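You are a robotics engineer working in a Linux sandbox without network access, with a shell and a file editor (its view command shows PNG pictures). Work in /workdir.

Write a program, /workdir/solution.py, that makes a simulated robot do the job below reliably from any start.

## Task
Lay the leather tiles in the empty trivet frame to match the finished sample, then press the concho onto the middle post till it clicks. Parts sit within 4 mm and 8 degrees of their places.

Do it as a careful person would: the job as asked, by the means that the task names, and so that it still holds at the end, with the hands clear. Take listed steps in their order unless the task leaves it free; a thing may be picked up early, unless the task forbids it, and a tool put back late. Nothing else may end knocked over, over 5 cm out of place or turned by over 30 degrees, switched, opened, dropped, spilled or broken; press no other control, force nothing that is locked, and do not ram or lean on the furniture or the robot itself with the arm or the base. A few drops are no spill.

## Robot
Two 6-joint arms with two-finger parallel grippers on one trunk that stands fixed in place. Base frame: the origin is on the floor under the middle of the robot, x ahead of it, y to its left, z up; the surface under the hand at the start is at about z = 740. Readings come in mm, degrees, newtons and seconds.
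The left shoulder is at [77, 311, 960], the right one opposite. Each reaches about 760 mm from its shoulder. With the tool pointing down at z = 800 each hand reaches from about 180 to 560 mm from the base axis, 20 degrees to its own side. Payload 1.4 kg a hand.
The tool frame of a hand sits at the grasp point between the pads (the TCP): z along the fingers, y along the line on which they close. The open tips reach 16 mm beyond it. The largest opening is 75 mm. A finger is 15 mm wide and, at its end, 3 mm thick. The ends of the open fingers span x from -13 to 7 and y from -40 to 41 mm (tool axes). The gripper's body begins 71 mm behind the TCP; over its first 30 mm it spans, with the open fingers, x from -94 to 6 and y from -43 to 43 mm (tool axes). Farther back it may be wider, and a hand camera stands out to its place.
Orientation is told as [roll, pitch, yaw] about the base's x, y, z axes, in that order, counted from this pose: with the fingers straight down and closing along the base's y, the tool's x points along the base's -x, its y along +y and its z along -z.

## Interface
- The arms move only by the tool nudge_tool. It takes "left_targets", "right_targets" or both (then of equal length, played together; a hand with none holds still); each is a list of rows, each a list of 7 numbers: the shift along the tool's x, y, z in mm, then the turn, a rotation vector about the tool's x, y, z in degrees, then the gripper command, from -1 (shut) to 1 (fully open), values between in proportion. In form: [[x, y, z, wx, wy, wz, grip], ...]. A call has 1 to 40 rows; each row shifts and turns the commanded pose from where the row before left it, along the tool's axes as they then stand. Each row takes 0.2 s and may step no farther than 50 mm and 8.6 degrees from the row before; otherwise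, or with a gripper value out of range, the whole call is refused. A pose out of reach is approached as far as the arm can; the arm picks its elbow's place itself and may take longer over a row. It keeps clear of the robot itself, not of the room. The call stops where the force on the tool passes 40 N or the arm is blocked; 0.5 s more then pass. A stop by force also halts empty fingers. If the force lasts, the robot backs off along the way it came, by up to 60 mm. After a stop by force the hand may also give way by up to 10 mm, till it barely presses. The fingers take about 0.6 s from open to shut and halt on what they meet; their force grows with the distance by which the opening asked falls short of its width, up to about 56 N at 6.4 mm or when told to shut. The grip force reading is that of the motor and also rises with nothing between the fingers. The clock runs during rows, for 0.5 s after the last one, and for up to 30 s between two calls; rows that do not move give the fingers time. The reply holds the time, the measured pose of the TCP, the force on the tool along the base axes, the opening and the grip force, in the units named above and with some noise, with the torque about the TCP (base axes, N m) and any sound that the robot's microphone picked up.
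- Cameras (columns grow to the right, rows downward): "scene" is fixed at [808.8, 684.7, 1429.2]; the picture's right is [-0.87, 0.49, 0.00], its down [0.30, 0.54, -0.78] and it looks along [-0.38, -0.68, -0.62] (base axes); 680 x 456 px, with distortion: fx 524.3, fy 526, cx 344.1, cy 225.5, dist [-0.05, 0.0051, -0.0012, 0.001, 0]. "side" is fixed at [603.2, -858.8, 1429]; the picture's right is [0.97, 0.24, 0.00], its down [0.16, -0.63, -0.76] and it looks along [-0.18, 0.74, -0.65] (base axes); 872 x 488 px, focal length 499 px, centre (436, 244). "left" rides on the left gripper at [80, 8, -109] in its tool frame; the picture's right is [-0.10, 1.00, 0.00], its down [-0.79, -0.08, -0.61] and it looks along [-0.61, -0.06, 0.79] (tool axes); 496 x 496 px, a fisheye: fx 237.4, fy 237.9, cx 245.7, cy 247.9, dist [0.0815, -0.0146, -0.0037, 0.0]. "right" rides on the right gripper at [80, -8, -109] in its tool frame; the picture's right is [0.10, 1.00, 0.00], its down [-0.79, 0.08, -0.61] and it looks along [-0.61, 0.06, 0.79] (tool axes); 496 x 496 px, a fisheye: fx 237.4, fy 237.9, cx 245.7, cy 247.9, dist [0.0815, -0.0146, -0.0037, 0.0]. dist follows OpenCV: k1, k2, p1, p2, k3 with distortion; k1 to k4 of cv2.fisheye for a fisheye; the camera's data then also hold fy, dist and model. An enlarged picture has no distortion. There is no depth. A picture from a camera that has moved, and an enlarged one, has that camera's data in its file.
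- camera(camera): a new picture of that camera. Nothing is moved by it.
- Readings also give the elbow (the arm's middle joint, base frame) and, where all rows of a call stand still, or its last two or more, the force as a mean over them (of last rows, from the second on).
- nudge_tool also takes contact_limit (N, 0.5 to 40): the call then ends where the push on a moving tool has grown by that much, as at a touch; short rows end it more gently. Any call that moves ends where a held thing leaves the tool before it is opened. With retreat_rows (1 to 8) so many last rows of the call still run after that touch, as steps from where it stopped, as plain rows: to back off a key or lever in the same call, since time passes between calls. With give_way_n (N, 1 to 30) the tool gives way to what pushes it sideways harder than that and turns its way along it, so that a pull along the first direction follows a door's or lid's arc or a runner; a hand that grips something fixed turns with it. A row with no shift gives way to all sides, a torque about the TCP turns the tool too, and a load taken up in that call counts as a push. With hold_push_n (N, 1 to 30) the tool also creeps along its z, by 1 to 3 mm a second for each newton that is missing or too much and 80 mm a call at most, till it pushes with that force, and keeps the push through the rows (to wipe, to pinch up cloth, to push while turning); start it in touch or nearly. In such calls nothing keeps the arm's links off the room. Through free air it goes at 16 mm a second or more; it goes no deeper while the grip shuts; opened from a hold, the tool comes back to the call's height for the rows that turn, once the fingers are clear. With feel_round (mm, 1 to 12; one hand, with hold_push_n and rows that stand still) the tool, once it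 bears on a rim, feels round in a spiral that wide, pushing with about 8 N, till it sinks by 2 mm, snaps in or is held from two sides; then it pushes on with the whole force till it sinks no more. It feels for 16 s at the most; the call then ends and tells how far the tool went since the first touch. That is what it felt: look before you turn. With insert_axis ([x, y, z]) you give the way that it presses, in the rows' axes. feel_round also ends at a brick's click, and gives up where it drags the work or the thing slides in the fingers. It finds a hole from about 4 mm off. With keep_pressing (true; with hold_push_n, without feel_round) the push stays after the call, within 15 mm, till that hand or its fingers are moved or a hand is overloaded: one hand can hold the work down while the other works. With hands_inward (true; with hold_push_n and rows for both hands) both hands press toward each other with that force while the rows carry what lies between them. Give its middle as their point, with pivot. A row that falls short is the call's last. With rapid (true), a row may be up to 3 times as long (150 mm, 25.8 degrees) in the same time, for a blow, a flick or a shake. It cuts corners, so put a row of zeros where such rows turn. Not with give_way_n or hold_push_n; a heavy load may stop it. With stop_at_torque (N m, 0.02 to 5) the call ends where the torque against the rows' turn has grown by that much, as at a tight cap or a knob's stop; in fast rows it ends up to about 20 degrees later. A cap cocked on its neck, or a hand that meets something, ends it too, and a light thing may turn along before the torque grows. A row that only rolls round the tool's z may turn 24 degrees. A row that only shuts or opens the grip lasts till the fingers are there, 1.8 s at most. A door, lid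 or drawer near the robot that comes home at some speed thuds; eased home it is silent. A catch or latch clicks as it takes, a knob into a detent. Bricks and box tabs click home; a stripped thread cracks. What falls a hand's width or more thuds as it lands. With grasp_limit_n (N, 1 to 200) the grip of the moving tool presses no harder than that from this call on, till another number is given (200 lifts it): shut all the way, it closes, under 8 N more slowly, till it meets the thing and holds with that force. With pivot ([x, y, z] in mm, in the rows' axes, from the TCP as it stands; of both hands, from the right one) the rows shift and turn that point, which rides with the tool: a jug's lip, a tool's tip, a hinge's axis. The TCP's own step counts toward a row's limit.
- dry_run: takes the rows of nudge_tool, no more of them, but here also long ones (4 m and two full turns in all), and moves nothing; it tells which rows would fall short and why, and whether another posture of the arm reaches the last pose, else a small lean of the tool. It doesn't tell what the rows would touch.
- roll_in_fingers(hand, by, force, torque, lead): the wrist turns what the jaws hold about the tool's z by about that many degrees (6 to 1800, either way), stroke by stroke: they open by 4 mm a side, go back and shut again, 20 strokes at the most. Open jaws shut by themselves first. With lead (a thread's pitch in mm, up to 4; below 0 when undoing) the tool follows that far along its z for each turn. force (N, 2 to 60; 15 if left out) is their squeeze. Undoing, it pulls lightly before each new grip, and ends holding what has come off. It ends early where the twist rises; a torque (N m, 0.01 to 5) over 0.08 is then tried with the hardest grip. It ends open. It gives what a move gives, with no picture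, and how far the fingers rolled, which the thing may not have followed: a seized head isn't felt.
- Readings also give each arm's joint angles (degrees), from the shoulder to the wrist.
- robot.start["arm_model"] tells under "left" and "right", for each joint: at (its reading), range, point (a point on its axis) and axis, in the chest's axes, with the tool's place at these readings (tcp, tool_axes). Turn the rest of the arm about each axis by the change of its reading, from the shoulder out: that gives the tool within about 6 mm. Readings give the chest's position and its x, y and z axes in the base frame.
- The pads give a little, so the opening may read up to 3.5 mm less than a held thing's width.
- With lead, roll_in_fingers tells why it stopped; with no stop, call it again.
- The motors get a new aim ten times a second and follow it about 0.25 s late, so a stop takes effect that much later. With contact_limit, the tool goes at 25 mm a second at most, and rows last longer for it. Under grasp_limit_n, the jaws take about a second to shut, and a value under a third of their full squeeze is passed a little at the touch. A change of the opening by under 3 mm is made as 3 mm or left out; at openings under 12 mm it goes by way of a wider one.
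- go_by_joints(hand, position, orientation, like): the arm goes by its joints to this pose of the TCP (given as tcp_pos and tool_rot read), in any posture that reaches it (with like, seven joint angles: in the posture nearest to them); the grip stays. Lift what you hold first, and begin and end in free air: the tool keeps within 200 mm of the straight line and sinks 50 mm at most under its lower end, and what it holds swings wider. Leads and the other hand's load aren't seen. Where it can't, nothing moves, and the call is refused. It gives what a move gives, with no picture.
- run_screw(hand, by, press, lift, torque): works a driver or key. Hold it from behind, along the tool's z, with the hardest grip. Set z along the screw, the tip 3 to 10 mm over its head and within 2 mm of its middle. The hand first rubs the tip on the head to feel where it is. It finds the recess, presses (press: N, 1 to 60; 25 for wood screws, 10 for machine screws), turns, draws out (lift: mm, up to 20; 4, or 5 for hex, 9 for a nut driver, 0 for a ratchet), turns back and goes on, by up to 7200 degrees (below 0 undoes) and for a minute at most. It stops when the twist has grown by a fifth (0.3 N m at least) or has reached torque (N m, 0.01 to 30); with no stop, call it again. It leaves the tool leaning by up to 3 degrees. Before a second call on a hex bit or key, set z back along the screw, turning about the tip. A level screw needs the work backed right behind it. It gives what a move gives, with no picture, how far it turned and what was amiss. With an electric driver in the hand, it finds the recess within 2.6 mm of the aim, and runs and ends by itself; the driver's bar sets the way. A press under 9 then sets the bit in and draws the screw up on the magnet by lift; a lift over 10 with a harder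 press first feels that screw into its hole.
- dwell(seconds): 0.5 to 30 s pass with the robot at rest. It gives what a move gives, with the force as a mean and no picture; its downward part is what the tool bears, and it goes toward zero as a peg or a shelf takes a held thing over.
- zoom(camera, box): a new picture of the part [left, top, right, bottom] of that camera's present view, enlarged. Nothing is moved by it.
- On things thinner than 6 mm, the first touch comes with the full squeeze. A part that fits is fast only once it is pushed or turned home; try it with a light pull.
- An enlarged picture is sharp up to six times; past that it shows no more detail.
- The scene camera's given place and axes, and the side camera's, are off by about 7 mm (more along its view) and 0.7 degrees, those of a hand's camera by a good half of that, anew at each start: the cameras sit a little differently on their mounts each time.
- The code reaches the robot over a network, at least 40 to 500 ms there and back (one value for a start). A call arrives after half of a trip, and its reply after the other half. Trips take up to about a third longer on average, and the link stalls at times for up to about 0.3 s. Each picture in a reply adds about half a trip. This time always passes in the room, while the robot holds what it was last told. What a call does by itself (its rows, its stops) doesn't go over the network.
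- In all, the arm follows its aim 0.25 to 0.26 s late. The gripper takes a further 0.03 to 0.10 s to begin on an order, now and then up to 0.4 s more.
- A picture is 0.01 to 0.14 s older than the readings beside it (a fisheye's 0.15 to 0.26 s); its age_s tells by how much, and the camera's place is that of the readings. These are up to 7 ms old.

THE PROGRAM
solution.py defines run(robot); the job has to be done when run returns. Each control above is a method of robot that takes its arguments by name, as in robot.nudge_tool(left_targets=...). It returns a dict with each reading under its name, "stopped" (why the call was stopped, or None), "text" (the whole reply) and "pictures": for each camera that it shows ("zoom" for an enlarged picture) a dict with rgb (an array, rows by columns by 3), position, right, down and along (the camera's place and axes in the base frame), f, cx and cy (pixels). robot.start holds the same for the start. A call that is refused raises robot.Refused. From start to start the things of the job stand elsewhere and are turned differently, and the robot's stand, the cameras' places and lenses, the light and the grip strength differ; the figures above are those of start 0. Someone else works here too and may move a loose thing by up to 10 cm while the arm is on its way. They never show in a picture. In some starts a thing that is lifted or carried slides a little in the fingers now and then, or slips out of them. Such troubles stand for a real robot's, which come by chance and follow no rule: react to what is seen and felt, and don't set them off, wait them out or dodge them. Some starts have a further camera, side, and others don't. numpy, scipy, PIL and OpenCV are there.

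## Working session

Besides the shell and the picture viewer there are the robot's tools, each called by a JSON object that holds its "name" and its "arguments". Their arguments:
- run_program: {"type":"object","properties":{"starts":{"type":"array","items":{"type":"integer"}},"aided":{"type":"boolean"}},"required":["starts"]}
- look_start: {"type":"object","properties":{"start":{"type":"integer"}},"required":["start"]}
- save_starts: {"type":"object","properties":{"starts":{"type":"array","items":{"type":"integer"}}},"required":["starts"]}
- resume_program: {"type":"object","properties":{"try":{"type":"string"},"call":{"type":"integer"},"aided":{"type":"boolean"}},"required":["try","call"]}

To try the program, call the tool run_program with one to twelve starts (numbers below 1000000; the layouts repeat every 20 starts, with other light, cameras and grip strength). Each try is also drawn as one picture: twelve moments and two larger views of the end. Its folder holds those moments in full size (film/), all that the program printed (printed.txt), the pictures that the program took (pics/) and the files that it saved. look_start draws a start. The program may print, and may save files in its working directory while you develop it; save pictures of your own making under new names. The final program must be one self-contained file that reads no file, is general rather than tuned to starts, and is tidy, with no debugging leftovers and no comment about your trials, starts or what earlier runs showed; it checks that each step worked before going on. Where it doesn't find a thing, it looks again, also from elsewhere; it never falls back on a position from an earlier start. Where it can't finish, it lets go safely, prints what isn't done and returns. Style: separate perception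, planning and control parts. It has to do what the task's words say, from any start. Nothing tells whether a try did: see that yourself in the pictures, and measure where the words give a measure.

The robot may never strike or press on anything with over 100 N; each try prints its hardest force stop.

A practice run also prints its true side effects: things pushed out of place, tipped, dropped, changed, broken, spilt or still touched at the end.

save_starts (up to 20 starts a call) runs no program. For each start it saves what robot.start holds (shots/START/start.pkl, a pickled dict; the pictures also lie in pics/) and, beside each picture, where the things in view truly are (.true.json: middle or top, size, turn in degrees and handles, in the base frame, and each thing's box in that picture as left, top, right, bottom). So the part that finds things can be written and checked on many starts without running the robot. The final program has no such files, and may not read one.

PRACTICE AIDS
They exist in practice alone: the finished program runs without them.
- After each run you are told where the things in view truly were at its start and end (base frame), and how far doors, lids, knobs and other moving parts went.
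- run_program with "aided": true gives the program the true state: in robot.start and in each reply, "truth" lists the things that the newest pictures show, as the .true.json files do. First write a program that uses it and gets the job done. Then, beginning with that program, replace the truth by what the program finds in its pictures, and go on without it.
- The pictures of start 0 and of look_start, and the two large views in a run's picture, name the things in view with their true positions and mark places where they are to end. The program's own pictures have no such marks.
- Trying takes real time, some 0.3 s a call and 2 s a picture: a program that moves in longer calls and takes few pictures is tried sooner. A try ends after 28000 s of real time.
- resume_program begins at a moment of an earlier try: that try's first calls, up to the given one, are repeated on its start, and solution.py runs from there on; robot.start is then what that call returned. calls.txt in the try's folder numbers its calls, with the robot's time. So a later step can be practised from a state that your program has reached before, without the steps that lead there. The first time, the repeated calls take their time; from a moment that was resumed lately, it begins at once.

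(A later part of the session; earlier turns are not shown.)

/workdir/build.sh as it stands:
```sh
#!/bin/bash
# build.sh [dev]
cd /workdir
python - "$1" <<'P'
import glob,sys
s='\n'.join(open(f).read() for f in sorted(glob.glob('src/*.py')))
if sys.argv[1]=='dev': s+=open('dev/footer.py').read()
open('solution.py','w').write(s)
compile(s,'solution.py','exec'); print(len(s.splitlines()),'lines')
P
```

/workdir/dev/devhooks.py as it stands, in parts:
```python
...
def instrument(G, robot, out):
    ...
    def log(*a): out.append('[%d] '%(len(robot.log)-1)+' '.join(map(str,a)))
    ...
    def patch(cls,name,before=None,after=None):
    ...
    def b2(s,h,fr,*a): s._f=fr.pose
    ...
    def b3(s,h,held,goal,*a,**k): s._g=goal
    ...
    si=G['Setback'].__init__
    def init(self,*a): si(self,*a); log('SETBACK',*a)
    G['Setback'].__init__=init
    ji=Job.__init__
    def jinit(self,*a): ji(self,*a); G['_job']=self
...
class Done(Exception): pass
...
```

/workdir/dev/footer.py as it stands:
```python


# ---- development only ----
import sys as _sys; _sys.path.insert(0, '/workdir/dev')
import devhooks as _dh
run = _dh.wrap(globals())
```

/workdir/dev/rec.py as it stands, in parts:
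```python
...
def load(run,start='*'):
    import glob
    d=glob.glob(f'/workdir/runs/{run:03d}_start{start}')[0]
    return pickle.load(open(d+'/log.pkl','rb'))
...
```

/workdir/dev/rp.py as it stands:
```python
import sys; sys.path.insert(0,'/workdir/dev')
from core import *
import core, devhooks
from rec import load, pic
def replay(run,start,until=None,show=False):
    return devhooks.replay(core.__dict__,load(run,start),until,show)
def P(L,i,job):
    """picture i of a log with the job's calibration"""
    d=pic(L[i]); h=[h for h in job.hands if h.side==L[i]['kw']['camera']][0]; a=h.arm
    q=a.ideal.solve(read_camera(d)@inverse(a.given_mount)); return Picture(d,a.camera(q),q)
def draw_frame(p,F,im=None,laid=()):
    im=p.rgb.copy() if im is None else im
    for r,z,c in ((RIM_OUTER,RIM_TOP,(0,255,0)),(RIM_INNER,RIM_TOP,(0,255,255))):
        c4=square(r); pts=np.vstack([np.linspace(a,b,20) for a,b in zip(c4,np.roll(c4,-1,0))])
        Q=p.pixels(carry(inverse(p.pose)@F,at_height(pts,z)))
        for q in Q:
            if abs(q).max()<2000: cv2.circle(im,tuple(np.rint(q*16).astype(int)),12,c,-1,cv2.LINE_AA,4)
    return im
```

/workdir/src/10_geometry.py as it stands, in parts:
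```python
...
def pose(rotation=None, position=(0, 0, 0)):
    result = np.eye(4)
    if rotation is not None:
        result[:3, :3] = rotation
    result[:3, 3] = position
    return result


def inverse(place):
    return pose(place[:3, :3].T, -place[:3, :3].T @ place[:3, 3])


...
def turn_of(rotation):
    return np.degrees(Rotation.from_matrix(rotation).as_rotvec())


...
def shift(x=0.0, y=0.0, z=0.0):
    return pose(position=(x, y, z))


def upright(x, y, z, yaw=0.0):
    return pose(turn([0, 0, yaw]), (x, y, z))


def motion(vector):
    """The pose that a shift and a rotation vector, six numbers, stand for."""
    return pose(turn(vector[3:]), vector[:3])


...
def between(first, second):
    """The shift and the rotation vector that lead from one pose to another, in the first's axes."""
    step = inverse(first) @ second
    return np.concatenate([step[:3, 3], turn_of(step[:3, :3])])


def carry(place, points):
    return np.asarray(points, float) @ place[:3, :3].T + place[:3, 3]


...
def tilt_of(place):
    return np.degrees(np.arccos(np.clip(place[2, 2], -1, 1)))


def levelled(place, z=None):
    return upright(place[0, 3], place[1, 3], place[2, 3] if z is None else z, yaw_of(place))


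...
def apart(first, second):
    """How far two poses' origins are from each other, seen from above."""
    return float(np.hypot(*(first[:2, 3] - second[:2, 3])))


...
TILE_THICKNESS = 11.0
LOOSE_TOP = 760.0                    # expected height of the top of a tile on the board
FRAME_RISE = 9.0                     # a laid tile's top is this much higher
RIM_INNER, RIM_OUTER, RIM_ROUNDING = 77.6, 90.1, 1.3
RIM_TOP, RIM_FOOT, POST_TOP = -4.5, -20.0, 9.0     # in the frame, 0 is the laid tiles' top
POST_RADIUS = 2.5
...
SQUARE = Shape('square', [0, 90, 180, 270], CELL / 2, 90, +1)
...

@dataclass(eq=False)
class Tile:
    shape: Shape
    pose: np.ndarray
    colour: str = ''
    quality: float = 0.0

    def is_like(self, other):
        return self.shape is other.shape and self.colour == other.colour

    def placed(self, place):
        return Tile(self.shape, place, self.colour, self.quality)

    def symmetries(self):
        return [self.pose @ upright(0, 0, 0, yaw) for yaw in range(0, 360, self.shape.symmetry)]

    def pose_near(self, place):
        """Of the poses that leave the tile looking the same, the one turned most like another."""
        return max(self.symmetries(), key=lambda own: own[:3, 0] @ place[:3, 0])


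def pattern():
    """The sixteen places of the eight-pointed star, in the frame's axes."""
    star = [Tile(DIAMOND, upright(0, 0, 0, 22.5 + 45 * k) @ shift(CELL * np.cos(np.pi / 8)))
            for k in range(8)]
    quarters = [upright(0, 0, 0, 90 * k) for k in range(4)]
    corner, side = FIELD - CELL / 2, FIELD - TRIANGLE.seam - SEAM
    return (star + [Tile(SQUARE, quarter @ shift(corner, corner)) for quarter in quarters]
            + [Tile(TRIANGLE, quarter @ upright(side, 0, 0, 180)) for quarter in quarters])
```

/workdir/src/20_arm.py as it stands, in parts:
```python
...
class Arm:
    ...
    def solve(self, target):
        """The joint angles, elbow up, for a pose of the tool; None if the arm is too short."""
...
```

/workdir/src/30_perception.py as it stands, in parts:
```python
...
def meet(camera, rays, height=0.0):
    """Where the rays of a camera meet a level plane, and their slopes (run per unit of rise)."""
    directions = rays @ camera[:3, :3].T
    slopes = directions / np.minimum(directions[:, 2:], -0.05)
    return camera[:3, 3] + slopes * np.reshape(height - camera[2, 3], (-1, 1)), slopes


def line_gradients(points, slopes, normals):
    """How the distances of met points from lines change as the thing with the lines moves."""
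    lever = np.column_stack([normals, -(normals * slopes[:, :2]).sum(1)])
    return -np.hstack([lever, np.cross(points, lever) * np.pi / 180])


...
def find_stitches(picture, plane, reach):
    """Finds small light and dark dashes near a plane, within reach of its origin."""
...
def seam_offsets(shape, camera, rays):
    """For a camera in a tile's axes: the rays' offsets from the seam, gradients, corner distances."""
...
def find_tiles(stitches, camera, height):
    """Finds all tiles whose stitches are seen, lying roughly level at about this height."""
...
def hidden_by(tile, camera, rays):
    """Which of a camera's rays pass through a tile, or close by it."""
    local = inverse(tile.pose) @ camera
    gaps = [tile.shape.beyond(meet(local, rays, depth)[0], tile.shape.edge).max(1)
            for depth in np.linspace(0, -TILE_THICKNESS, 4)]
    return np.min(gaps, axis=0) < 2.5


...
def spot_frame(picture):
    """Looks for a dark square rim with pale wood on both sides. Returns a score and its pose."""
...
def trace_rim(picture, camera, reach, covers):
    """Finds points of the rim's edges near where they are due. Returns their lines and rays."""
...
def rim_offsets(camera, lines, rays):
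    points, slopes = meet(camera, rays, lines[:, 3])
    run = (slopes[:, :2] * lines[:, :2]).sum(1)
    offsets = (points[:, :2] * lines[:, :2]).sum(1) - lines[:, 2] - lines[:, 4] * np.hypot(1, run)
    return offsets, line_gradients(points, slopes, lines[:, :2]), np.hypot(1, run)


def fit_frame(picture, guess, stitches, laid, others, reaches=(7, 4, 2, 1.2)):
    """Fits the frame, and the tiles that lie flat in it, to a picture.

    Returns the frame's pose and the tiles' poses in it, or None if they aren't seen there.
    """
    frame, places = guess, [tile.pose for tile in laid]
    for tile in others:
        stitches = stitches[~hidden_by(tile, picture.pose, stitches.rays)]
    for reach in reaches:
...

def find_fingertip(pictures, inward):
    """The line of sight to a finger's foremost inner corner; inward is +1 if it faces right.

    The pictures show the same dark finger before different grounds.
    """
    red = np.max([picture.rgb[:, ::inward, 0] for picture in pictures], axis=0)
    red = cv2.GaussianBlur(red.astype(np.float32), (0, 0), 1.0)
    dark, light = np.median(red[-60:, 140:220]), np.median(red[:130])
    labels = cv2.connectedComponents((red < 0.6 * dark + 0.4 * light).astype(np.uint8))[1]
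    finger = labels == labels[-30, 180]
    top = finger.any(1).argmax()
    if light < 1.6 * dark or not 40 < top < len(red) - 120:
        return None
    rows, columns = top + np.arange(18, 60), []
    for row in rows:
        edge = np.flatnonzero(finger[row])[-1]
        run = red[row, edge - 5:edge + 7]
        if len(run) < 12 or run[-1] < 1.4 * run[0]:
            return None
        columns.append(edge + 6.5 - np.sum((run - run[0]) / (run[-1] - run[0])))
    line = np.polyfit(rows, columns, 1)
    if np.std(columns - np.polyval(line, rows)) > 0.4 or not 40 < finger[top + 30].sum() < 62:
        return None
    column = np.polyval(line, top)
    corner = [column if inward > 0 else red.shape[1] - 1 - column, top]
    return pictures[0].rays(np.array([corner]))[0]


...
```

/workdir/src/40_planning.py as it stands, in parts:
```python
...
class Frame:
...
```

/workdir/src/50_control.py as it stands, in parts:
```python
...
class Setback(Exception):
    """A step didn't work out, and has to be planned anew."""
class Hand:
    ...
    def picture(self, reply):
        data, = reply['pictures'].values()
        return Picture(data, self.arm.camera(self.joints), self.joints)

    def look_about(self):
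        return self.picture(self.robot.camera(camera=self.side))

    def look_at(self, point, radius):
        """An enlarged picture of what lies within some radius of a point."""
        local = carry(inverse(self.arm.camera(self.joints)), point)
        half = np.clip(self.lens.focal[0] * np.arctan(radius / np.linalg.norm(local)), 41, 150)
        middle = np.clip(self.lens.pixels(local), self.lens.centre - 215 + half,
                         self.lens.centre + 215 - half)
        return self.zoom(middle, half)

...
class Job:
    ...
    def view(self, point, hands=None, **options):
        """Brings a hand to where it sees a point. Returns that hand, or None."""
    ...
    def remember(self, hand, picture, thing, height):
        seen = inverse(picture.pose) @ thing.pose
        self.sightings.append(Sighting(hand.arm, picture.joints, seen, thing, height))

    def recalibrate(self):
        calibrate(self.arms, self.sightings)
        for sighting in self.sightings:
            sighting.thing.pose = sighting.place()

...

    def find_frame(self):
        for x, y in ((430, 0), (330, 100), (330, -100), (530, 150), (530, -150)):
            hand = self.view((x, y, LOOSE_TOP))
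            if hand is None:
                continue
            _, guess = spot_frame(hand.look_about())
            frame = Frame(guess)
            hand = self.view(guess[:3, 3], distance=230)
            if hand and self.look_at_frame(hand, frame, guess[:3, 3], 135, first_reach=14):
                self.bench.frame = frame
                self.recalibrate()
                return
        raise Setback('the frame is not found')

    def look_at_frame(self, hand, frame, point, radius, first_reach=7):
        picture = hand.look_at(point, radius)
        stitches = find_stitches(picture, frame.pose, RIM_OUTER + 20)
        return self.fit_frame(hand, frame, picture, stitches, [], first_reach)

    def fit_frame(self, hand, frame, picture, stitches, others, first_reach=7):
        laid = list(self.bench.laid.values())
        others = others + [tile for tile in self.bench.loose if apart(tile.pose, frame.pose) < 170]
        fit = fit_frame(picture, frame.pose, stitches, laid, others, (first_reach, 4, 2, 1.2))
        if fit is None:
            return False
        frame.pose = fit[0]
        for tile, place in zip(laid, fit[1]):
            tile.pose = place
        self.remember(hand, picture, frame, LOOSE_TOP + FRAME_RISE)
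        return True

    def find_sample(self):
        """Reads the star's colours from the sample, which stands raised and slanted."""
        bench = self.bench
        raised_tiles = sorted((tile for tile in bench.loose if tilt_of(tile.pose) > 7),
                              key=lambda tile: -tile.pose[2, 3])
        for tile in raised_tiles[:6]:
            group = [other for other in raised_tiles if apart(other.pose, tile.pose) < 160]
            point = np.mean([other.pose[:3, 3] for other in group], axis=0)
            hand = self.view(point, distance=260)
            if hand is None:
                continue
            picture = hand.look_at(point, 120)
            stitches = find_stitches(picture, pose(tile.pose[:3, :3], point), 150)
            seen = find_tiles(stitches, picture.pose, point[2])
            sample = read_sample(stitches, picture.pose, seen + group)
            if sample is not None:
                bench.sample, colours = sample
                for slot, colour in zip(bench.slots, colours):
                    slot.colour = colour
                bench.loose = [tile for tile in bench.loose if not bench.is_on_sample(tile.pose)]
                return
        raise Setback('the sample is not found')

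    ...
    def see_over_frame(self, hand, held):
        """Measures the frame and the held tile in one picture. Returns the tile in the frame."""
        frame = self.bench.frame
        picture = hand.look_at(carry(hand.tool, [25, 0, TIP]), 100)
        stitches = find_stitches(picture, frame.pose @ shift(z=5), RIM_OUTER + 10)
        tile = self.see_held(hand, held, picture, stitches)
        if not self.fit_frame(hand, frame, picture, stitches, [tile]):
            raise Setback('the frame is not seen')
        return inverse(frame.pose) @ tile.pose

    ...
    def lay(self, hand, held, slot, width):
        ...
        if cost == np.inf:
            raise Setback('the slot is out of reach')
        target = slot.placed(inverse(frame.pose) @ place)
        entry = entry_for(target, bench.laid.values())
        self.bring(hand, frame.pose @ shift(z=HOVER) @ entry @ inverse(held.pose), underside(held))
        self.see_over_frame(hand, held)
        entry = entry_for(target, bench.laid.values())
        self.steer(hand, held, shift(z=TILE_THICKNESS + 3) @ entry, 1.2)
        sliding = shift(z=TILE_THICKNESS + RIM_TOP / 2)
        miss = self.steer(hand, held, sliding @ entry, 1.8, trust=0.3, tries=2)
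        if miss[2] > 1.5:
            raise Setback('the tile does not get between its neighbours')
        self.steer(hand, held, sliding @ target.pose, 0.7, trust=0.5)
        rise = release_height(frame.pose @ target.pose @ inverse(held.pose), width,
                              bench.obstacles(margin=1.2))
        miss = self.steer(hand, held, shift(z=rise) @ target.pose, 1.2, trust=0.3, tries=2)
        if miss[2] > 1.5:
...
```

View /workdir/tmp/a.png

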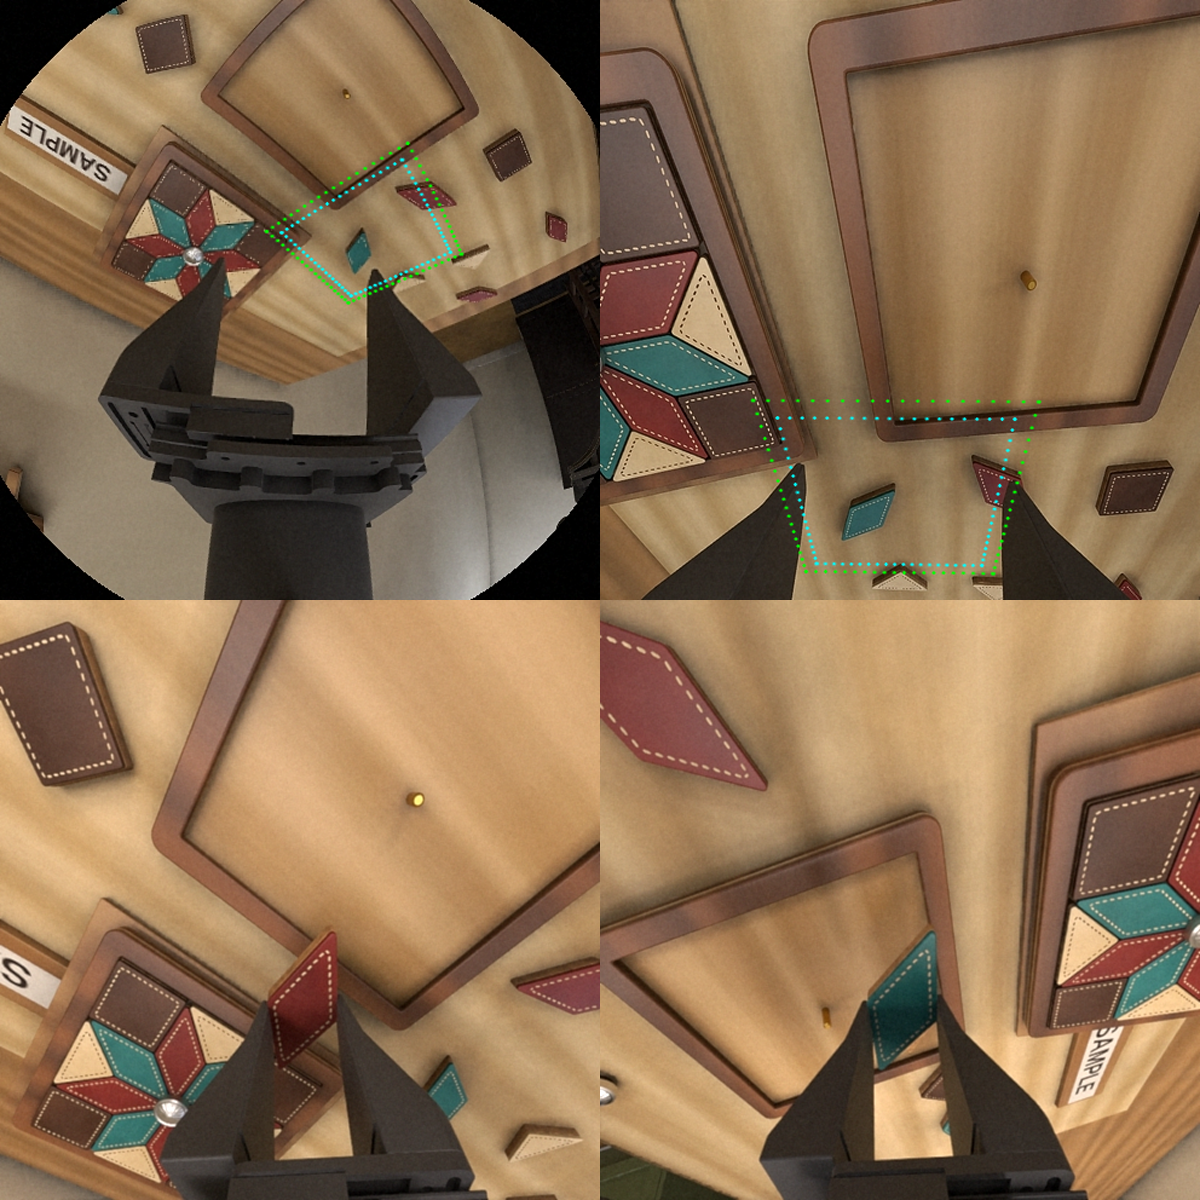

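```bash
cd /workdir && python - <<'E'
s=open('src/30_perception.py').read()
a=s.index('def fit_frame'); b=s.index('def find_fingertip')
s=s[:a]+'''@dataclass
class FrameFit:
    """The frame's pose, the laid tiles' poses in it, and how many points bear each side out."""
    pose: np.ndarray
    places: list
    sides: np.ndarray
    stitches: int


def fit_frame(picture, guess, stitches, laid, others, doubt=3.0):
    """Fits the frame, and the tiles that lie flat in it, to a picture; other tiles may cover it."""
    frame, places = guess, [tile.pose for tile in laid]
    due = levelled(guess, LOOSE_TOP + FRAME_RISE)
    trust = np.concatenate([np.array([doubt, doubt, 1.5, 0.4, 0.4, doubt / 3]) ** -2.0,
                            np.full(3 * len(laid), 2.0)])
    for tile in others:
        stitches = stitches[~hidden_by(tile, picture.pose, stitches.rays)]
    for reach in (2 * doubt, 4, 2, 1.2):
        scale = reach / 4
        covers = laid + [tile.placed(inverse(frame) @ tile.pose) for tile in others]
        lines, rays = trace_rim(picture, inverse(frame) @ picture.pose, reach, covers)
        for _ in range(3):
            camera = inverse(frame) @ picture.pose
            system = np.diag(trust)
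            pull = trust * np.concatenate([between(due, frame)] + [
                between(tile.pose, place)[[0, 1, 5]] for tile, place in zip(laid, places)])
            offsets, gradients, stretch = rim_offsets(camera, lines, rays)
            weights = np.where(lines[:, 4] > 0, 1, 0.3) / (1 + (offsets / stretch / scale) ** 2) ** 2
            weights = weights / stretch ** 2
            system[:6, :6] += (gradients.T * weights) @ gradients
            pull[:6] += (gradients.T * weights) @ offsets
            fitting = lines[np.abs(offsets) < 0.4 * stretch]
            sewn = 0
            for index, (tile, place) in enumerate(zip(laid, places)):
                offsets, gradients = laid_offsets(tile.placed(place), camera, stitches)
                weights = 1 / scale ** 2 / (1 + (offsets / scale) ** 2) ** 2
                columns = np.r_[0:6, 6 + 3 * index:9 + 3 * index]
                system[np.ix_(columns, columns)] += (gradients.T * weights) @ gradients
                pull[columns] += (gradients.T * weights) @ offsets
                sewn += np.sum(np.abs(offsets) < 0.2)
            step = -np.linalg.solve(system, pull)
            frame = frame @ motion(step[:6])
            places = [place @ upright(x, y, 0, yaw)
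                      for place, (x, y, yaw) in zip(places, step[6:].reshape(-1, 3))]
    sides = ((fitting[:, :2] * fitting[:, 2:3]) @ SQUARE.normals.T > 1).sum(0)
    return FrameFit(frame, places, sides, sewn)


def laid_offsets(tile, camera, stitches):
    """The offsets of a laid tile's stitches, and their gradients for the frame and for the tile."""
    points, slopes = meet(camera, stitches.rays)
    beyond = tile.shape.beyond(carry(inverse(tile.pose), points), tile.shape.seam)
    ranked = np.sort(beyond, axis=1)
    own = (np.abs(ranked[:, -1]) < 3) & (ranked[:, -2] < -1.5) & (stitches.thread == tile.shape.thread)
    normals = tile.shape.normals[beyond[own].argmax(1)] @ tile.pose[:2, :2].T
    offsets, gradients, _ = seam_offsets(tile.shape, inverse(tile.pose) @ camera, stitches.rays[own])
    return offsets, np.hstack([line_gradients(points[own], slopes[own], normals),
                               gradients[:, [0, 1, 5]]])


'''+s[b:]
open('src/30_perception.py','w').write(s)
s=open('src/10_geometry.py').read()
s=s.replace("FRAME_RISE = 9.0 ","FRAME_RISE = 8.0 ")
open('src/10_geometry.py','w').write(s)
E
cat > tmp/t15.py <<'E'
import sys; sys.path.insert(0,'/workdir/dev')
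from rp import *
L=load(9,3); job=replay(9,3,80)
ims=[]
for i,l in enumerate(L[:420]):
    if l['name']!='zoom' or i<84: continue
    p=P(L,i,job)
    if np.hypot(*(p.pose[:2,3]-[375,-5]))>130: continue
    st=find_stitches(p,shift(375,-5,768),200); T=find_tiles(st,p.pose,765)
    f=fit_frame(p,upright(369,-5,768),st,[],T,7); f=fit_frame(p,f.pose,st,[],T,3)
    ins=[inverse(f.pose)@t.pose for t in T]
    if i%2==0: print(i,p.pose[2,3].round(),f.pose[:3,3],turn_of(f.pose[:3,:3]),f.sides,[(x[2,3].round(1),tilt_of(x).round(1)) for x in ins if abs(x[:2,3]).max()<60 and x[2,3]<5],[x[2,3].round(1) for x in ins if abs(x[:2,3]).max()>100 and x[2,3]<-4 and tilt_of(x)<3])
E
python tmp/t15.py | sed 's/np.float64//g' | head -50
```

```text
84 991.0 [361.27  -3.33 770.02] [ 0.16  0.06 -0.24] [73 71 30  4] [] [(-8.8), (-8.8)]
86 995.0 [362.98  -5.   768.  ] [ 0.    0.   -0.27] [17  0  0  0] [] []
96 940.0 [362.13  -6.79 768.85] [ 0.05 -0.01 -0.28] [97 67  0 76] [] [(-9.3)]
98 922.0 [361.78  -7.7  769.23] [ 0.06 -0.04 -0.37] [86 58  0 69] [] [(-9.0)]
100 920.0 [362.    -7.75 769.28] [ 0.06 -0.06 -0.32] [88 71  0 72] [] [(-9.1), (-8.2)]
102 920.0 [361.77  -7.8  769.18] [ 0.03 -0.05 -0.27] [80 73  0 75] [] [(-9.1), (-8.6)]
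104 920.0 [361.71  -7.89 769.07] [ 0.01 -0.03 -0.29] [82 63  0 78] [] [(-9.0), (-8.0)]
106 917.0 [362.1   -7.47 768.95] [ 0.01 -0.04 -0.21] [84 65  0 80] [] [(-9.0), (-8.5)]
108 917.0 [361.89  -8.07 769.26] [ 0.05 -0.06 -0.31] [69 73  0 83] [] [(-8.8), (-8.6)]
110 917.0 [361.78  -7.98 769.3 ] [ 0.01 -0.05 -0.28] [74 79  0 86] [] [(-8.9), (-8.4)]
112 909.0 [361.31  -7.91 768.08] [-0.01  0.01 -0.27] [71 55  0 84] [] [(-9.3), (-8.7)]
114 908.0 [361.99  -7.62 768.93] [ 0.02 -0.04 -0.21] [70 70  0 84] [] [(-8.8), (-8.4)]
128 924.0 [363.56  -7.65 768.92] [-0.12 -0.08 -0.16] [61 94  0 73] [] []
132 1025.0 [363.53  -9.82 768.76] [-0.17 -0.09 -0.27] [126  46   6  56] [] [(-8.5)]
144 907.0 [369.  -5. 768.] [0. 0. 0.] [0 0 0 0] [] [(-8.5)]
146 890.0 [369.  -5. 768.] [0. 0. 0.] [0 0 0 0] [] [(-8.6)]
148 879.0 [369.  -5. 768.] [0. 0. 0.] [0 0 0 0] [] [(-8.4)]
156 1040.0 [363.57  -9.49 769.01] [ 0.1  -0.12 -0.15] [125  58  45  58] [((-0.4), (0.2))] []
168 915.0 [361.33  -8.44 768.17] [-0.15 -0.02 -0.22] [75 95  0 43] [((0.0), (0.3))] []
170 897.0 [360.93  -8.04 768.76] [-0.23  0.04 -0.24] [57 93  4 39] [((-0.4), (0.2))] []
172 887.0 [361.26  -8.79 767.18] [-0.03  0.03 -0.26] [59 93  2  3] [((1.2), (0.3))] []
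174 888.0 [360.87  -8.9  768.39] [-0.17 -0.05 -0.05] [36 83  0 31] [((0.2), (0.5))] []
188 1027.0 [363.15  -6.95 768.66] [ 0.09 -0.05 -0.44] [142   9   0  20] [((0.4), (0.3))] []
190 1047.0 [360.61  -8.34 769.18] [ 0.01  0.01 -0.45] [77 66 71 71] [((-0.9), (0.3))] []
204 1040.0 [363.95  -9.02 769.05] [ 0.09 -0.07 -0.13] [124  66  49  55] [((-0.7), (0.6))] []
216 916.0 [372.08  -7.86 769.08] [ 0.04  0.16 -0.27] [69 49 10 33] [((-0.7), (0.4))] []
218 898.0 [371.94  -7.91 769.07] [-0.1   0.11 -0.29] [67 51 12 51] [((-0.9), (0.5))] []
220 888.0 [371.32  -8.65 768.96] [ 0.04  0.13 -0.4 ] [69 52 13 31] [((-0.9), (0.7))] []
234 1029.0 [362.83  -7.02 768.28] [ 0.03 -0.02 -0.41] [142   9   0  22] [((-0.1), (0.4))] []
236 1046.0 [361.11  -8.51 768.97] [-0.    0.01 -0.49] [77 73 71 71] [((-1.3), (0.3))] []
250 1040.0 [363.78  -9.41 769.15] [ 0.06 -0.1  -0.11] [122  67  55  60] [((3.2), (15.4))] []
262 914.0 [360.42  -8.62 768.62] [-0.08  0.04 -0.4 ] [71 35  9 51] [((2.9), (15.2))] []
264 898.0 [359.53  -9.02 768.64] [-0.1   0.05 -0.55] [71 37  3 61] [((2.6), (15.2))] []
266 888.0 [359.47  -9.3  768.79] [-0.11  0.05 -0.54] [71 58  3 53] [((2.8), (15.3))] []
280 1029.0 [363.17  -7.13 768.32] [ 0.05 -0.03 -0.45] [136   9   0  20] [((0.1), (0.1))] []
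282 1046.0 [360.19  -8.11 768.4 ] [-0.04  0.02 -0.39] [64 67 71 71] [((-0.8), (0.2))] []
302 1028.0 [362.9   -7.03 767.95] [-0.   -0.   -0.52] [136  12   0  21] [((0.2), (0.2))] []
304 1045.0 [360.55  -8.81 768.56] [-0.02  0.02 -0.56] [84 65 71 71] [((-0.9), (0.1))] []
320 1038.0 [363.93  -9.39 769.09] [ 0.06 -0.12 -0.2 ] [112  66  53  59] [((-0.5), (0.3))] []
332 913.0 [360.67  -8.3  769.11] [-0.11  0.05 -0.34] [59 42 13 52] [((-0.8), (0.5))] []
334 898.0 [359.61  -9.33 769.16] [-0.14  0.12 -0.45] [55 43 12 57] [((-0.8), (0.3))] []
336 888.0 [359.88  -9.33 769.46] [-0.13  0.01 -0.47] [51 43 12 55] [((-0.8), (0.4))] []
350 1028.0 [363.31  -8.   767.86] [-0.02  0.01 -0.55] [136  10   0  23] [((-0.1), (0.3))] []
352 1047.0 [360.67  -8.53 769.  ] [ 0.    0.01 -0.51] [90 59 71 71] [((-0.7), (0.2))] []
366 1040.0 [364.06  -9.16 769.13] [ 0.07 -0.09 -0.15] [99 62 44 56] [((-0.3), (0.2))] []
378 913.0 [361.16  -8.02 769.16] [-0.15  0.07 -0.29] [48 38 10 53] [((-0.7), (0.4))] []
380 898.0 [361.04  -7.93 769.01] [-0.15  0.08 -0.27] [43 39 11 50] [((-0.7), (0.3))] []
382 888.0 [361.15  -7.64 768.96] [-0.12  0.06 -0.28] [39 38  9 59] [((-0.9), (0.5))] []
396 1025.0 [363.52  -7.53 768.44] [ 0.06 -0.04 -0.51] [139   9   0  20] [((0.3), (0.2))] []
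398 1047.0 [360.68  -8.51 768.84] [ 0.02  0.04 -0.52] [86 58 71 71] [((-1.1), (0.1))] []
```

```bash
cd /workdir && python - <<'E'
s=open('src/10_geometry.py').read()
s=s.replace("FRAME_RISE = 8.0 ","FRAME_RISE = 8.2 ").replace("= -4.5, -20.0, 9.0 ","= -3.8, -19.2, 9.8 ")
open('src/10_geometry.py','w').write(s)
s=open('src/50_control.py').read()
a=s.index('    def find_frame'); b=s.index('    def find_sample')
s=s[:a]+'''    def find_frame(self):
        """Spots the frame in a wide picture, and then measures all its sides from above."""
        for x, y in ((330, 0), (300, 120), (300, -120), (450, 100), (450, -100)):
            hand = self.view((x, y, LOOSE_TOP), distance=320)
            score, guess = spot_frame(hand.look_about()) if hand else (0, None)
            hand = self.view(guess[:3, 3]) if score > 0.12 else None
            if hand is None:
                continue
            picture = hand.look_at(guess[:3, 3], 135)
            stitches = find_stitches(picture, guess, RIM_OUTER + 20)
            for doubt in (7, 3):
                fit = fit_frame(picture, guess, stitches, list(self.bench.laid.values()),
                                self.bench.loose, doubt)
                guess = fit.pose
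            if fit.sides.min() > 20:
                self.bench.frame = Frame(guess)
                self.remember(hand, picture, self.bench.frame, LOOSE_TOP + FRAME_RISE)
                self.recalibrate()
                return
        raise Setback('the frame is not found')

    def see_frame(self, hand, picture, stitches, others):
        """Measures the frame and the laid tiles anew."""
        frame, laid = self.bench.frame, list(self.bench.laid.values())
        others = others + [tile for tile in self.bench.loose if apart(tile.pose, frame.pose) < 170]
        fit = fit_frame(picture, frame.pose, stitches, laid, others)
        if min(fit.sides[::2].max(), fit.sides[1::2].max()) + fit.stitches / 5 < 20:
            raise Setback('the frame is not where it was')
        frame.pose = fit.pose
        for tile, place in zip(laid, fit.places):
            tile.pose = place
        self.remember(hand, picture, frame, LOOSE_TOP + FRAME_RISE)
        return fit

'''+s[b:]
s=s.replace('''        if not self.fit_frame(hand, frame, picture, stitches, [tile]):
            raise Setback('the frame is not seen')
''','''        self.see_frame(hand, picture, stitches, [tile])
''').replace("self.fit_frame(hand, frame, picture, stitches, [tile])","self.see_frame(hand, picture, stitches, [tile])")
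s=s.replace("sliding = shift(z=TILE_THICKNESS + RIM_TOP / 2)","sliding = shift(z=TILE_THICKNESS + 0.6 * RIM_TOP)")
open('src/50_control.py','w').write(s)
s=open('dev/devhooks.py').read()
a=s.index("    def b2("); b=s.index("    def b3(")
s=s[:a]+'''    def b2(s,h,*a): s._f=s.bench.frame.pose
    patch(Job,'see_frame',b2,lambda s,r,h,*a:log('  frame',f(r.pose[:3,3]),'d',f(G['between'](s._f,r.pose)),r.sides,r.stitches))
    patch(Job,'find_frame',None,lambda s,r:log('FRAME',f(s.bench.frame.pose[:3,3])))
'''+s[b:]
s=s.replace("def init(self,*a): si(self,*a); log('SETBACK',*a)","""def init(self,*a):
        si(self,*a); log('SETBACK',*a)
        if sum('SETBACK' in o for o in out)>G.get('_MAX',99): raise Done('too many setbacks')""")
open('dev/devhooks.py','w').write(s)
E
sed -i 's/^run = _dh.wrap/_MAX = 4\nrun = _dh.wrap/' dev/footer.py; ./build.sh dev
```

```text
1506 lines
```

{"name": "run_program", "arguments": {"starts": [3], "aided": true}}

```text
start 3: the program ran to its end; ended at 564 s after 370 calls; force stops 0; side effects: none; picture: runs/010_start3/film.png
truly, at the start (base frame, mm): leather diamond tile middle [391.0, 373.0, 754.0], turned 147.0 degrees; leather diamond tile middle [300.0, -237.0, 754.0], turned 46.0 degrees; leather diamond tile middle [299.0, -152.0, 754.0], turned 175.0 degrees; leather diamond tile middle [487.0, 160.0, 754.0], turned 45.0 degrees; leather diamond tile middle [238.0, 307.0, 754.0], turned 105.0 degrees; leather diamond tile middle [441.0, -237.0, 754.0], turned 86.0 degrees; leather diamond tile middle [376.0, 141.0, 754.0], turned -52.0 degrees; leather diamond tile middle [215.0, -305.0, 754.0], turned -84.0 degrees; leather triangle tile middle [371.0, 283.0, 754.0], turned -99.0 degrees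; leather triangle tile middle [469.0, 252.0, 754.0], turned 82.0 degrees; leather triangle tile middle [363.0, -389.0, 754.0], turned -164.0 degrees; leather triangle tile middle [450.0, -359.0, 754.0], turned -29.0 degrees; leather square tile middle [536.0, 362.0, 754.0], turned 14.0 degrees; leather square tile middle [275.0, 152.0, 754.0], turned 47.0 degrees; leather square tile middle [445.0, -147.0, 754.0], turned -179.0 degrees; leather square tile middle [290.0, -355.0, 754.0], turned -77.0 degrees
truly, at the end (base frame, mm): leather diamond tile middle [359.0, -42.0, 762.0], turned -113.0 degrees; leather diamond tile middle [359.0, 33.0, 762.0], turned 113.0 degrees; leather diamond tile middle [413.0, -21.0, 762.0], turned 157.0 degrees; leather diamond tile middle [390.0, -44.0, 762.0], turned -68.0 degrees; leather diamond tile middle [337.0, 11.0, 762.0], turned -23.0 degrees; leather diamond tile middle [415.0, 10.0, 762.0], turned 22.0 degrees; leather diamond tile middle [391.0, 34.0, 762.0], turned 68.0 degrees; leather diamond tile middle [215.0, -305.0, 754.0], turned -84.0 degrees; leather triangle tile middle [371.0, 283.0, 754.0], turned -99.0 degrees; leather triangle tile middle [469.0, 252.0, 754.0], turned 82.0 degrees; leather triangle tile middle [363.0, -389.0, 754.0], turned -164.0 degrees; leather triangle tile middle [450.0, -359.0, 754.0], turned -29.0 degrees; leather square tile middle [429.0, 48.0, 762.0], turned -135.0 degrees; leather square tile middle [275.0, 152.0, 754.0], turned 47.0 degrees; leather square tile middle [445.0, -147.0, 754.0], turned -179.0 degrees; leather square tile middle [290.0, -355.0, 754.0], turned -77.0 degrees
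the tile does not get between its neighbours
the tile does not sink into the frame
the fingers do not get to the tile
the fingers do not get to the tile
Traceback (most recent call last):
  File "/workdir/dev/devhooks.py", line 44, in run
    try: inner(robot)
         ~~~~~^^^^^^^
  File "solution.py", line 1499, in run
    Job(robot).run()
    ~~~~~~~~~~~~~~^^
  File "solution.py", line 1493, in run
    self.lay_tiles()
    ~~~~~~~~~~~~~~^^
  File "solution.py", line 1476, in lay_tiles
    held = self.take(hand, move)
  File "/workdir/dev/devhooks.py", line 13, in g
    r=o(self,*a,**k)
  File "solution.py", line 1372, in take
    raise Setback('the fingers do not get to the tile')
          ~~~~~~~^^^^^^^^^^^^^^^^^^^^^^^^^^^^^^^^^^^^^^
  File "/workdir/dev/devhooks.py", line 34, in init
    if sum('SETBACK' in o for o in out)>G.get('_MAX',99): raise Done('too many setbacks')
                                                          ^^^^^^^^^^^^^^^^^^^^^^^^^^^^^^^
devhooks.Done: too many setbacks

calls 371 real 261 s
```

```bash
cd /workdir && grep -v '^\[[0-9]*\]   tile' runs/010_start3/trace.txt | cut -c1-130 | head -150
```

```text
[80] SURVEY 27 -1.2 -0.3 6.7 -0.0 -1.2 0.0 -0.0 1.4 -0.0 2.1 -0.5 1.1 0.0 -0.4 -0.0 | 1.2 0.3 3.6 0.1 -0.9 -0.0 -0.0 1.0 -0.1 4.2 
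[84] FRAME 361.5 -7.6 768.6
[86] SAMPLE 588.1 -8.3 798.0 ['teal', 'red', 'teal', 'red', 'teal', 'red', 'teal', 'red'] loose 16
[86] TAKE left diamond red 379 372 760 pitch 0 slot 1 cost 2
[94]   held w 30.1 of 30.6 F 16.9
[97]   hold change -0.7 0.3 -0.0 0.1 -0.2 -0.3
[97]   frame 361.5 -7.2 767.4 d 0.0 0.4 -1.2 0.1 -0.0 0.0 [115 102 101  85] 0
[99]   frame 361.5 -7.1 767.7 d -0.0 0.1 0.2 -0.0 0.0 0.0 [111 108  97  49] 0
[101]   hold change -0.2 0.1 0.3 0.4 0.3 -0.1
[101]   frame 361.3 -7.2 767.1 d -0.2 -0.1 -0.5 -0.0 0.0 0.0 [110 107  97  47] 0
[103]   frame 361.6 -7.2 768.0 d 0.3 0.0 0.9 0.0 -0.1 0.0 [110 107  95  32] 0
[105]   frame 362.0 -6.9 768.2 d 0.4 0.2 0.2 -0.0 0.0 0.0 [110 108  97  46] 0
[105]  steer z 14.0 miss -0.4 -0.0 -0.4 -0.4 -0.1 0.3
[107]   frame 361.9 -6.9 767.3 d -0.1 0.1 -0.9 0.0 0.0 -0.0 [110 106  95  46] 0
[109]   frame 361.4 -6.0 766.7 d -0.5 0.8 -0.6 0.1 0.1 -0.2 [109 109  95  34] 0
[109]  steer z 8.7 miss -0.5 0.2 1.6 -0.5 -0.0 0.2
[109] SETBACK the tile does not get between its neighbours
[113] TAKE right diamond red 379 29 768 pitch 0 slot 5 cost 3
[121]   held w 30.1 of 30.6 F 16.1
[123]   hold change -0.4 0.0 0.3 0.1 0.1 0.1
[123]   frame 360.0 -9.4 767.0 d -1.5 -3.1 -0.2 -0.1 -0.1 -0.0 [142  57 101 139] 0
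[125]   frame 359.4 -8.8 767.1 d -0.6 0.5 0.1 0.0 -0.0 0.0 [142  57  92 138] 0
[125]  steer z 14.0 miss 0.2 -0.9 -0.1 0.2 0.3 0.1
[127]   frame 358.7 -8.1 767.1 d -0.8 0.7 0.0 0.1 0.0 0.1 [142  56  91 136] 0
[127]  steer z 8.7 miss 0.3 -0.9 0.8 0.1 0.3 0.1
[129]   frame 359.2 -8.7 767.4 d 0.6 -0.5 0.2 0.0 -0.0 -0.0 [142  56  92 139] 0
[129]  steer z 8.7 miss 0.1 0.1 -0.7 -0.1 0.1 0.1
[131]   frame 359.7 -9.0 767.1 d 0.5 -0.3 -0.3 -0.0 -0.0 -0.1 [142  27  88 136] 0
[131]  steer z 0.0 miss 0.6 -0.0 0.3 -0.1 -0.1 0.0
[134]   frame 359.9 -8.9 767.6 d 0.2 0.1 0.5 -0.1 -0.0 -0.0 [130  69  91 137] 0
[134] LAID -0.5 0.0 0.0
[134] TAKE left diamond teal 477 156 761 pitch 0 slot 0 cost 3
[146]   held w 30.1 of 30.6 F 16.5
[148]   hold change 0.3 0.3 0.2 -0.5 0.5 0.3
[148]   frame 361.2 -8.0 767.6 d 0.5 0.3 -0.7 -0.1 -0.0 0.1 [102 116  83 104] 32
[150]   frame 360.8 -7.5 767.8 d -0.4 0.5 0.2 0.1 -0.0 0.0 [107 111  65  99] 33
[150]  steer z 14.0 miss 0.1 -0.5 -0.4 0.0 0.3 -0.0
[152]   frame 360.8 -8.3 768.3 d -0.0 -0.8 0.6 -0.1 -0.0 -0.0 [110 106  51  85] 32
[154]   hold change -0.2 -0.1 0.4 -0.1 0.4 0.1
[154]   frame 360.4 -8.4 768.2 d -0.4 -0.0 -0.2 0.1 0.0 -0.0 [109 107  48  92] 33
[154]  steer z 8.7 miss 0.5 -0.5 -0.6 -0.2 0.2 0.1
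[156]   frame 360.3 -8.6 768.7 d -0.2 -0.2 0.5 -0.0 -0.1 -0.1 [110 106  54  95] 33
[156]  steer z 8.7 miss 0.5 0.0 -1.0 -0.0 0.1 0.0
[158]   frame 360.5 -8.3 768.0 d 0.3 0.3 -0.7 0.1 0.1 0.0 [111 100  45  90] 33
[160]   frame 360.8 -7.7 768.0 d 0.3 0.6 -0.0 -0.0 -0.0 0.1 [110 100  42  89] 34
[160]  steer z 0.0 miss -0.5 -0.7 1.7 -0.1 0.1 0.0
[160] SETBACK the tile does not sink into the frame
[164] TAKE right diamond teal 399 4 769 pitch 10 slot 6 cost 6
[172]   held w 29.9 of 30.6 F 17.0
[174]   hold change 0.8 0.4 0.5 -0.2 -0.0 0.0
[174]   frame 361.3 -11.0 767.3 d 0.5 -3.2 -0.8 -0.5 -0.0 0.1 [116  92  92  94] 33
[176]   frame 362.2 -11.8 767.2 d 0.9 -0.8 -0.1 0.0 -0.0 -0.2 [111  36  88 101] 32
[178]   frame 362.1 -11.8 767.3 d -0.1 0.0 0.2 -0.0 0.1 0.0 [113  42  85 100] 32
[178]  steer z 14.0 miss 0.2 1.0 -0.6 0.4 0.2 -0.3
[180]   frame 361.3 -11.1 767.0 d -0.8 0.7 -0.3 0.0 0.0 0.1 [111  35  84 103] 33
[180]  steer z 8.7 miss 0.9 0.6 0.4 -0.0 -0.1 0.1
[182]   frame 360.7 -10.1 767.6 d -0.7 0.9 0.6 0.0 -0.0 0.2 [110  36  84 103] 32
[184]   frame 360.8 -10.0 767.4 d 0.2 0.1 -0.1 0.0 -0.0 -0.0 [110  43  88 104] 25
[184]  steer z 8.7 miss -0.3 -0.4 -0.3 -0.2 -0.0 0.1
[186]   frame 360.8 -10.3 767.0 d -0.0 -0.3 -0.4 0.0 0.0 0.0 [106  37  87 104] 24
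[186]  steer z 3.8 miss -0.6 0.5 0.6 0.0 -0.1 0.1
[189]   frame 361.4 -10.8 767.9 d 0.6 -0.5 0.8 0.1 -0.1 0.0 [ 99   0  44 116] 25
[189] LAID -0.7 0.6 0.1
[189] TAKE right diamond teal 426 -242 761 pitch 0 slot 0 cost 3
[196]   held w 30.1 of 30.6 F 16.3
[198]   frame 361.8 -7.7 768.7 d 0.4 2.0 0.2 0.1 -0.0 -0.2 [ 67 142  57 120] 64
[200]   frame 361.4 -7.3 768.7 d -0.4 0.4 -0.0 -0.0 -0.0 0.2 [ 70 142  31  97] 65
[200]  steer z 14.0 miss -0.2 -1.1 0.4 0.3 0.2 -0.1
[202]   frame 361.2 -7.0 768.8 d -0.3 0.3 0.1 -0.0 0.0 0.0 [ 72 142  26  89] 64
[202]  steer z 8.7 miss -0.1 -0.1 0.5 0.3 0.1 -0.1
[204]   frame 361.4 -7.1 768.9 d 0.2 -0.1 0.1 0.0 -0.0 -0.0 [ 73 141  30  91] 65
[204]  steer z 8.7 miss -0.0 -0.0 -0.9 -0.1 0.0 0.1
[206]   frame 361.1 -7.5 768.8 d -0.2 -0.4 -0.1 -0.0 0.1 0.0 [ 74 138  17  76] 65
[206]  steer z 0.0 miss 0.4 0.7 0.8 -0.2 0.1 0.0
[209]   frame 361.9 -7.0 770.2 d 0.7 0.5 1.4 0.1 -0.1 -0.1 [ 93 122   0  57] 67
[209] LAID 0.4 0.9 -0.1
[209] TAKE left diamond red 364 136 760 pitch 0 slot 1 cost 7
[217]   held w 30.1 of 30.6 F 17.1
[219]   frame 361.2 -8.1 767.9 d -0.9 -0.9 -1.9 -0.1 0.1 -0.1 [108 102 101  51] 98
[221]   frame 362.0 -7.4 767.9 d 0.8 0.7 -0.0 -0.0 0.0 0.2 [103 104  99  46] 88
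[223]   frame 362.9 -7.5 768.2 d 0.9 -0.1 0.3 -0.0 -0.1 0.0 [102 109  99  43] 99
[223]  steer z 14.0 miss -0.9 0.4 -0.5 0.3 0.1 -0.1
[225]   frame 361.8 -7.5 768.0 d -1.1 -0.0 -0.2 0.0 0.1 -0.1 [102 109  95  34] 87
[227]   frame 361.7 -7.8 768.4 d -0.0 -0.4 0.5 -0.0 -0.1 0.0 [101 109  95  22] 97
[227]  steer z 8.7 miss 0.1 1.0 -1.2 0.1 -0.1 -0.0
[229]   frame 361.3 -8.5 768.0 d -0.4 -0.7 -0.4 -0.0 0.1 -0.0 [103 110  95  47] 88
[231]   frame 361.6 -8.0 768.1 d 0.3 0.5 0.1 0.0 0.0 0.0 [100 108  97  44] 87
[231]  steer z 8.7 miss -0.2 -0.1 -0.3 -0.2 0.3 -0.1
[233]   frame 360.8 -8.6 768.0 d -0.7 -0.6 -0.1 -0.0 -0.0 -0.1 [102 108  95  26] 87
[233]  steer z 6.8 miss 0.3 -0.4 1.0 0.2 -0.0 0.0
[236]   frame 361.1 -8.2 768.4 d 0.3 0.4 0.4 0.0 -0.0 0.0 [ 86 119  51   2] 88
[236] LAID 0.3 0.3 0.7
[236] TAKE right diamond teal 284 -241 760 pitch 0 slot 2 cost 7
[244]   held w 30.1 of 30.6 F 16.8
[246]   hold change 0.6 0.5 0.7 0.4 -0.1 0.2
[246]   frame 360.5 -8.6 768.1 d -0.5 -0.4 -0.3 0.0 0.1 -0.2 [ 96  94 113  93] 133
[248]   frame 359.9 -8.0 768.1 d -0.6 0.6 -0.1 0.0 -0.0 0.1 [ 92  94 108  59] 133
[248]  steer z 14.0 miss -0.0 -0.8 0.6 -0.1 0.2 0.2
[250]   frame 359.4 -7.5 768.0 d -0.5 0.5 -0.1 0.0 -0.0 0.1 [ 90  94 106  42] 131
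[250]  steer z 8.7 miss 0.0 -0.8 0.2 0.0 0.1 0.2
[252]   frame 359.9 -7.8 768.1 d 0.5 -0.4 0.1 -0.0 -0.0 -0.1 [ 90  95 105  36] 132
[254]   frame 360.7 -8.9 768.2 d 0.8 -1.0 0.1 -0.1 0.1 -0.2 [ 89  95 105  42] 135
[256]   frame 360.7 -8.9 768.2 d 0.0 -0.1 0.0 -0.0 0.0 0.0 [ 91  95 105  50] 132
[256]  steer z 8.7 miss -0.4 -0.1 -0.0 0.3 0.2 -0.1
[258]   frame 360.7 -8.6 768.1 d 0.0 0.3 -0.1 0.1 -0.1 -0.0 [ 88  98 104  33] 123
[258]  steer z 3.5 miss -0.7 0.4 -0.2 0.3 -0.2 -0.2
[261]   frame 360.5 -8.8 768.5 d -0.2 -0.2 0.4 -0.0 0.0 0.1 [ 47 110  94   4] 117
[261] LAID -0.8 0.3 -0.2
[261] TAKE left diamond red 226 305 761 pitch 0 slot 3 cost 8
[269]   held w 30.1 of 30.6 F 16.8
[271]   frame 361.8 -9.1 767.6 d 1.0 -0.3 -0.9 -0.1 0.1 0.1 [62 68 59 77] 114
[273]   frame 362.3 -8.1 768.0 d 0.5 1.0 0.4 -0.1 -0.0 0.2 [60 68 64 69] 120
[275]   frame 362.4 -8.0 768.2 d 0.1 0.1 0.1 0.0 0.0 0.0 [60 67 65 70] 115
[275]  steer z 14.0 miss 0.1 -0.5 -0.5 -0.0 0.3 -0.4
[277]   frame 362.3 -8.3 767.8 d -0.0 -0.3 -0.3 -0.0 -0.0 -0.0 [57 67 63 63] 116
[277]  steer z 8.7 miss -0.2 0.5 1.1 0.2 0.2 0.0
[279]   frame 362.4 -8.1 767.8 d 0.1 0.1 -0.0 0.0 0.0 0.1 [56 68 65 60] 110
[279]  steer z 8.7 miss 0.2 0.0 -0.6 0.1 0.1 0.3
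[281]   frame 362.1 -8.5 767.9 d -0.3 -0.4 0.1 0.0 0.0 0.0 [55 67 65 54] 109
[281]  steer z 5.5 miss 0.2 0.1 0.5 0.1 0.2 0.2
[284]   frame 361.6 -8.8 768.5 d -0.5 -0.2 0.6 -0.0 0.0 -0.1 [62 58 66 84] 124
[284] LAID -0.1 -0.1 -0.5
[284] TAKE left diamond teal 199 -309 761 pitch 38 slot 4 cost 38
[292] SETBACK the fingers do not get to the tile
[292] TAKE right diamond red 284 -156 760 pitch 0 slot 7 cost 7
[300]   held w 30.1 of 30.6 F 16.0
[302]   frame 360.6 -8.8 767.9 d -0.2 -0.4 -0.3 -0.1 0.1 -0.1 [ 96  98  57 109] 198
[304]   frame 360.9 -8.8 767.8 d 0.3 -0.0 -0.2 0.0 -0.1 -0.0 [98 94 41 97] 198
[304]  steer z 14.0 miss -0.4 0.9 -0.4 -0.0 0.1 0.1
[306]   frame 361.1 -9.4 767.8 d 0.2 -0.6 0.0 0.0 -0.0 -0.1 [99 92 39 92] 199
[306]  steer z 8.7 miss -0.5 0.7 0.2 0.1 0.2 0.1
[308]   frame 360.3 -8.5 768.5 d -0.8 0.9 0.7 0.0 -0.1 0.1 [102  89  50  91] 197
[310]   frame 360.2 -8.3 768.5 d -0.1 0.2 0.0 0.0 -0.0 0.1 [101  93  51  90] 196
[312]   frame 360.4 -8.5 768.6 d 0.1 -0.2 0.1 -0.1 -0.0 0.1 [100  92  48  92] 199
[312]  steer z 8.7 miss 0.4 0.4 0.2 -0.2 -0.2 0.1
[314]   frame 360.4 -8.7 768.1 d 0.0 -0.2 -0.5 -0.0 0.0 0.0 [102  94  50  89] 197
[316]   frame 360.9 -9.9 768.2 d 0.5 -1.2 0.1 -0.0 0.0 -0.2 [101  93  45  89] 196
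[316]  steer z 6.0 miss -1.0 1.4 0.8 0.1 -0.2 -0.1
[319]   frame 360.4 -8.7 768.5 d -0.4 1.2 0.3 0.1 0.0 0.1 [111  48   5  76] 165
[319] LAID -1.1 1.4 -0.1
[319] TAKE left square  526 358 760 pitch 0 slot 8 cost 7
[327]   held w 43.4 of 43.8 F 16.5
[329]   frame 359.9 -9.0 768.0 d -0.6 -0.4 -0.5 0.2 -0.0 0.0 [ 25  37 129  42] 118
[331]   frame 359.8 -9.0 767.7 d -0.1 -0.1 -0.4 0.1 0.0 -0.0 [ 45  38 125  41] 124
[331]  steer z 14.0 miss 0.7 0.5 0.4 -0.2 -0.2 -0.1
[333]   frame 359.2 -10.2 768.2 d -0.6 -1.1 0.6 -0.1 -0.0 -0.1 [ 28  40 123  17] 116
[333]  steer z 8.7 miss -1.0 -0.3 -0.9 0.1 0.0 -0.1
[335]   frame 358.7 -10.0 768.2 d -0.4 0.1 -0.1 0.1 0.0 -0.2 [ 47  59 123  16] 124
[337]   frame 358.9 -10.4 768.2 d 0.2 -0.3 0.0 -0.1 -0.1 -0.0 [ 38  50 123  18] 121
[339]   frame 358.6 -9.8 768.0 d -0.3 0.5 -0.1 0.2 0.1 0.3 [ 26  78 123  13] 122
```

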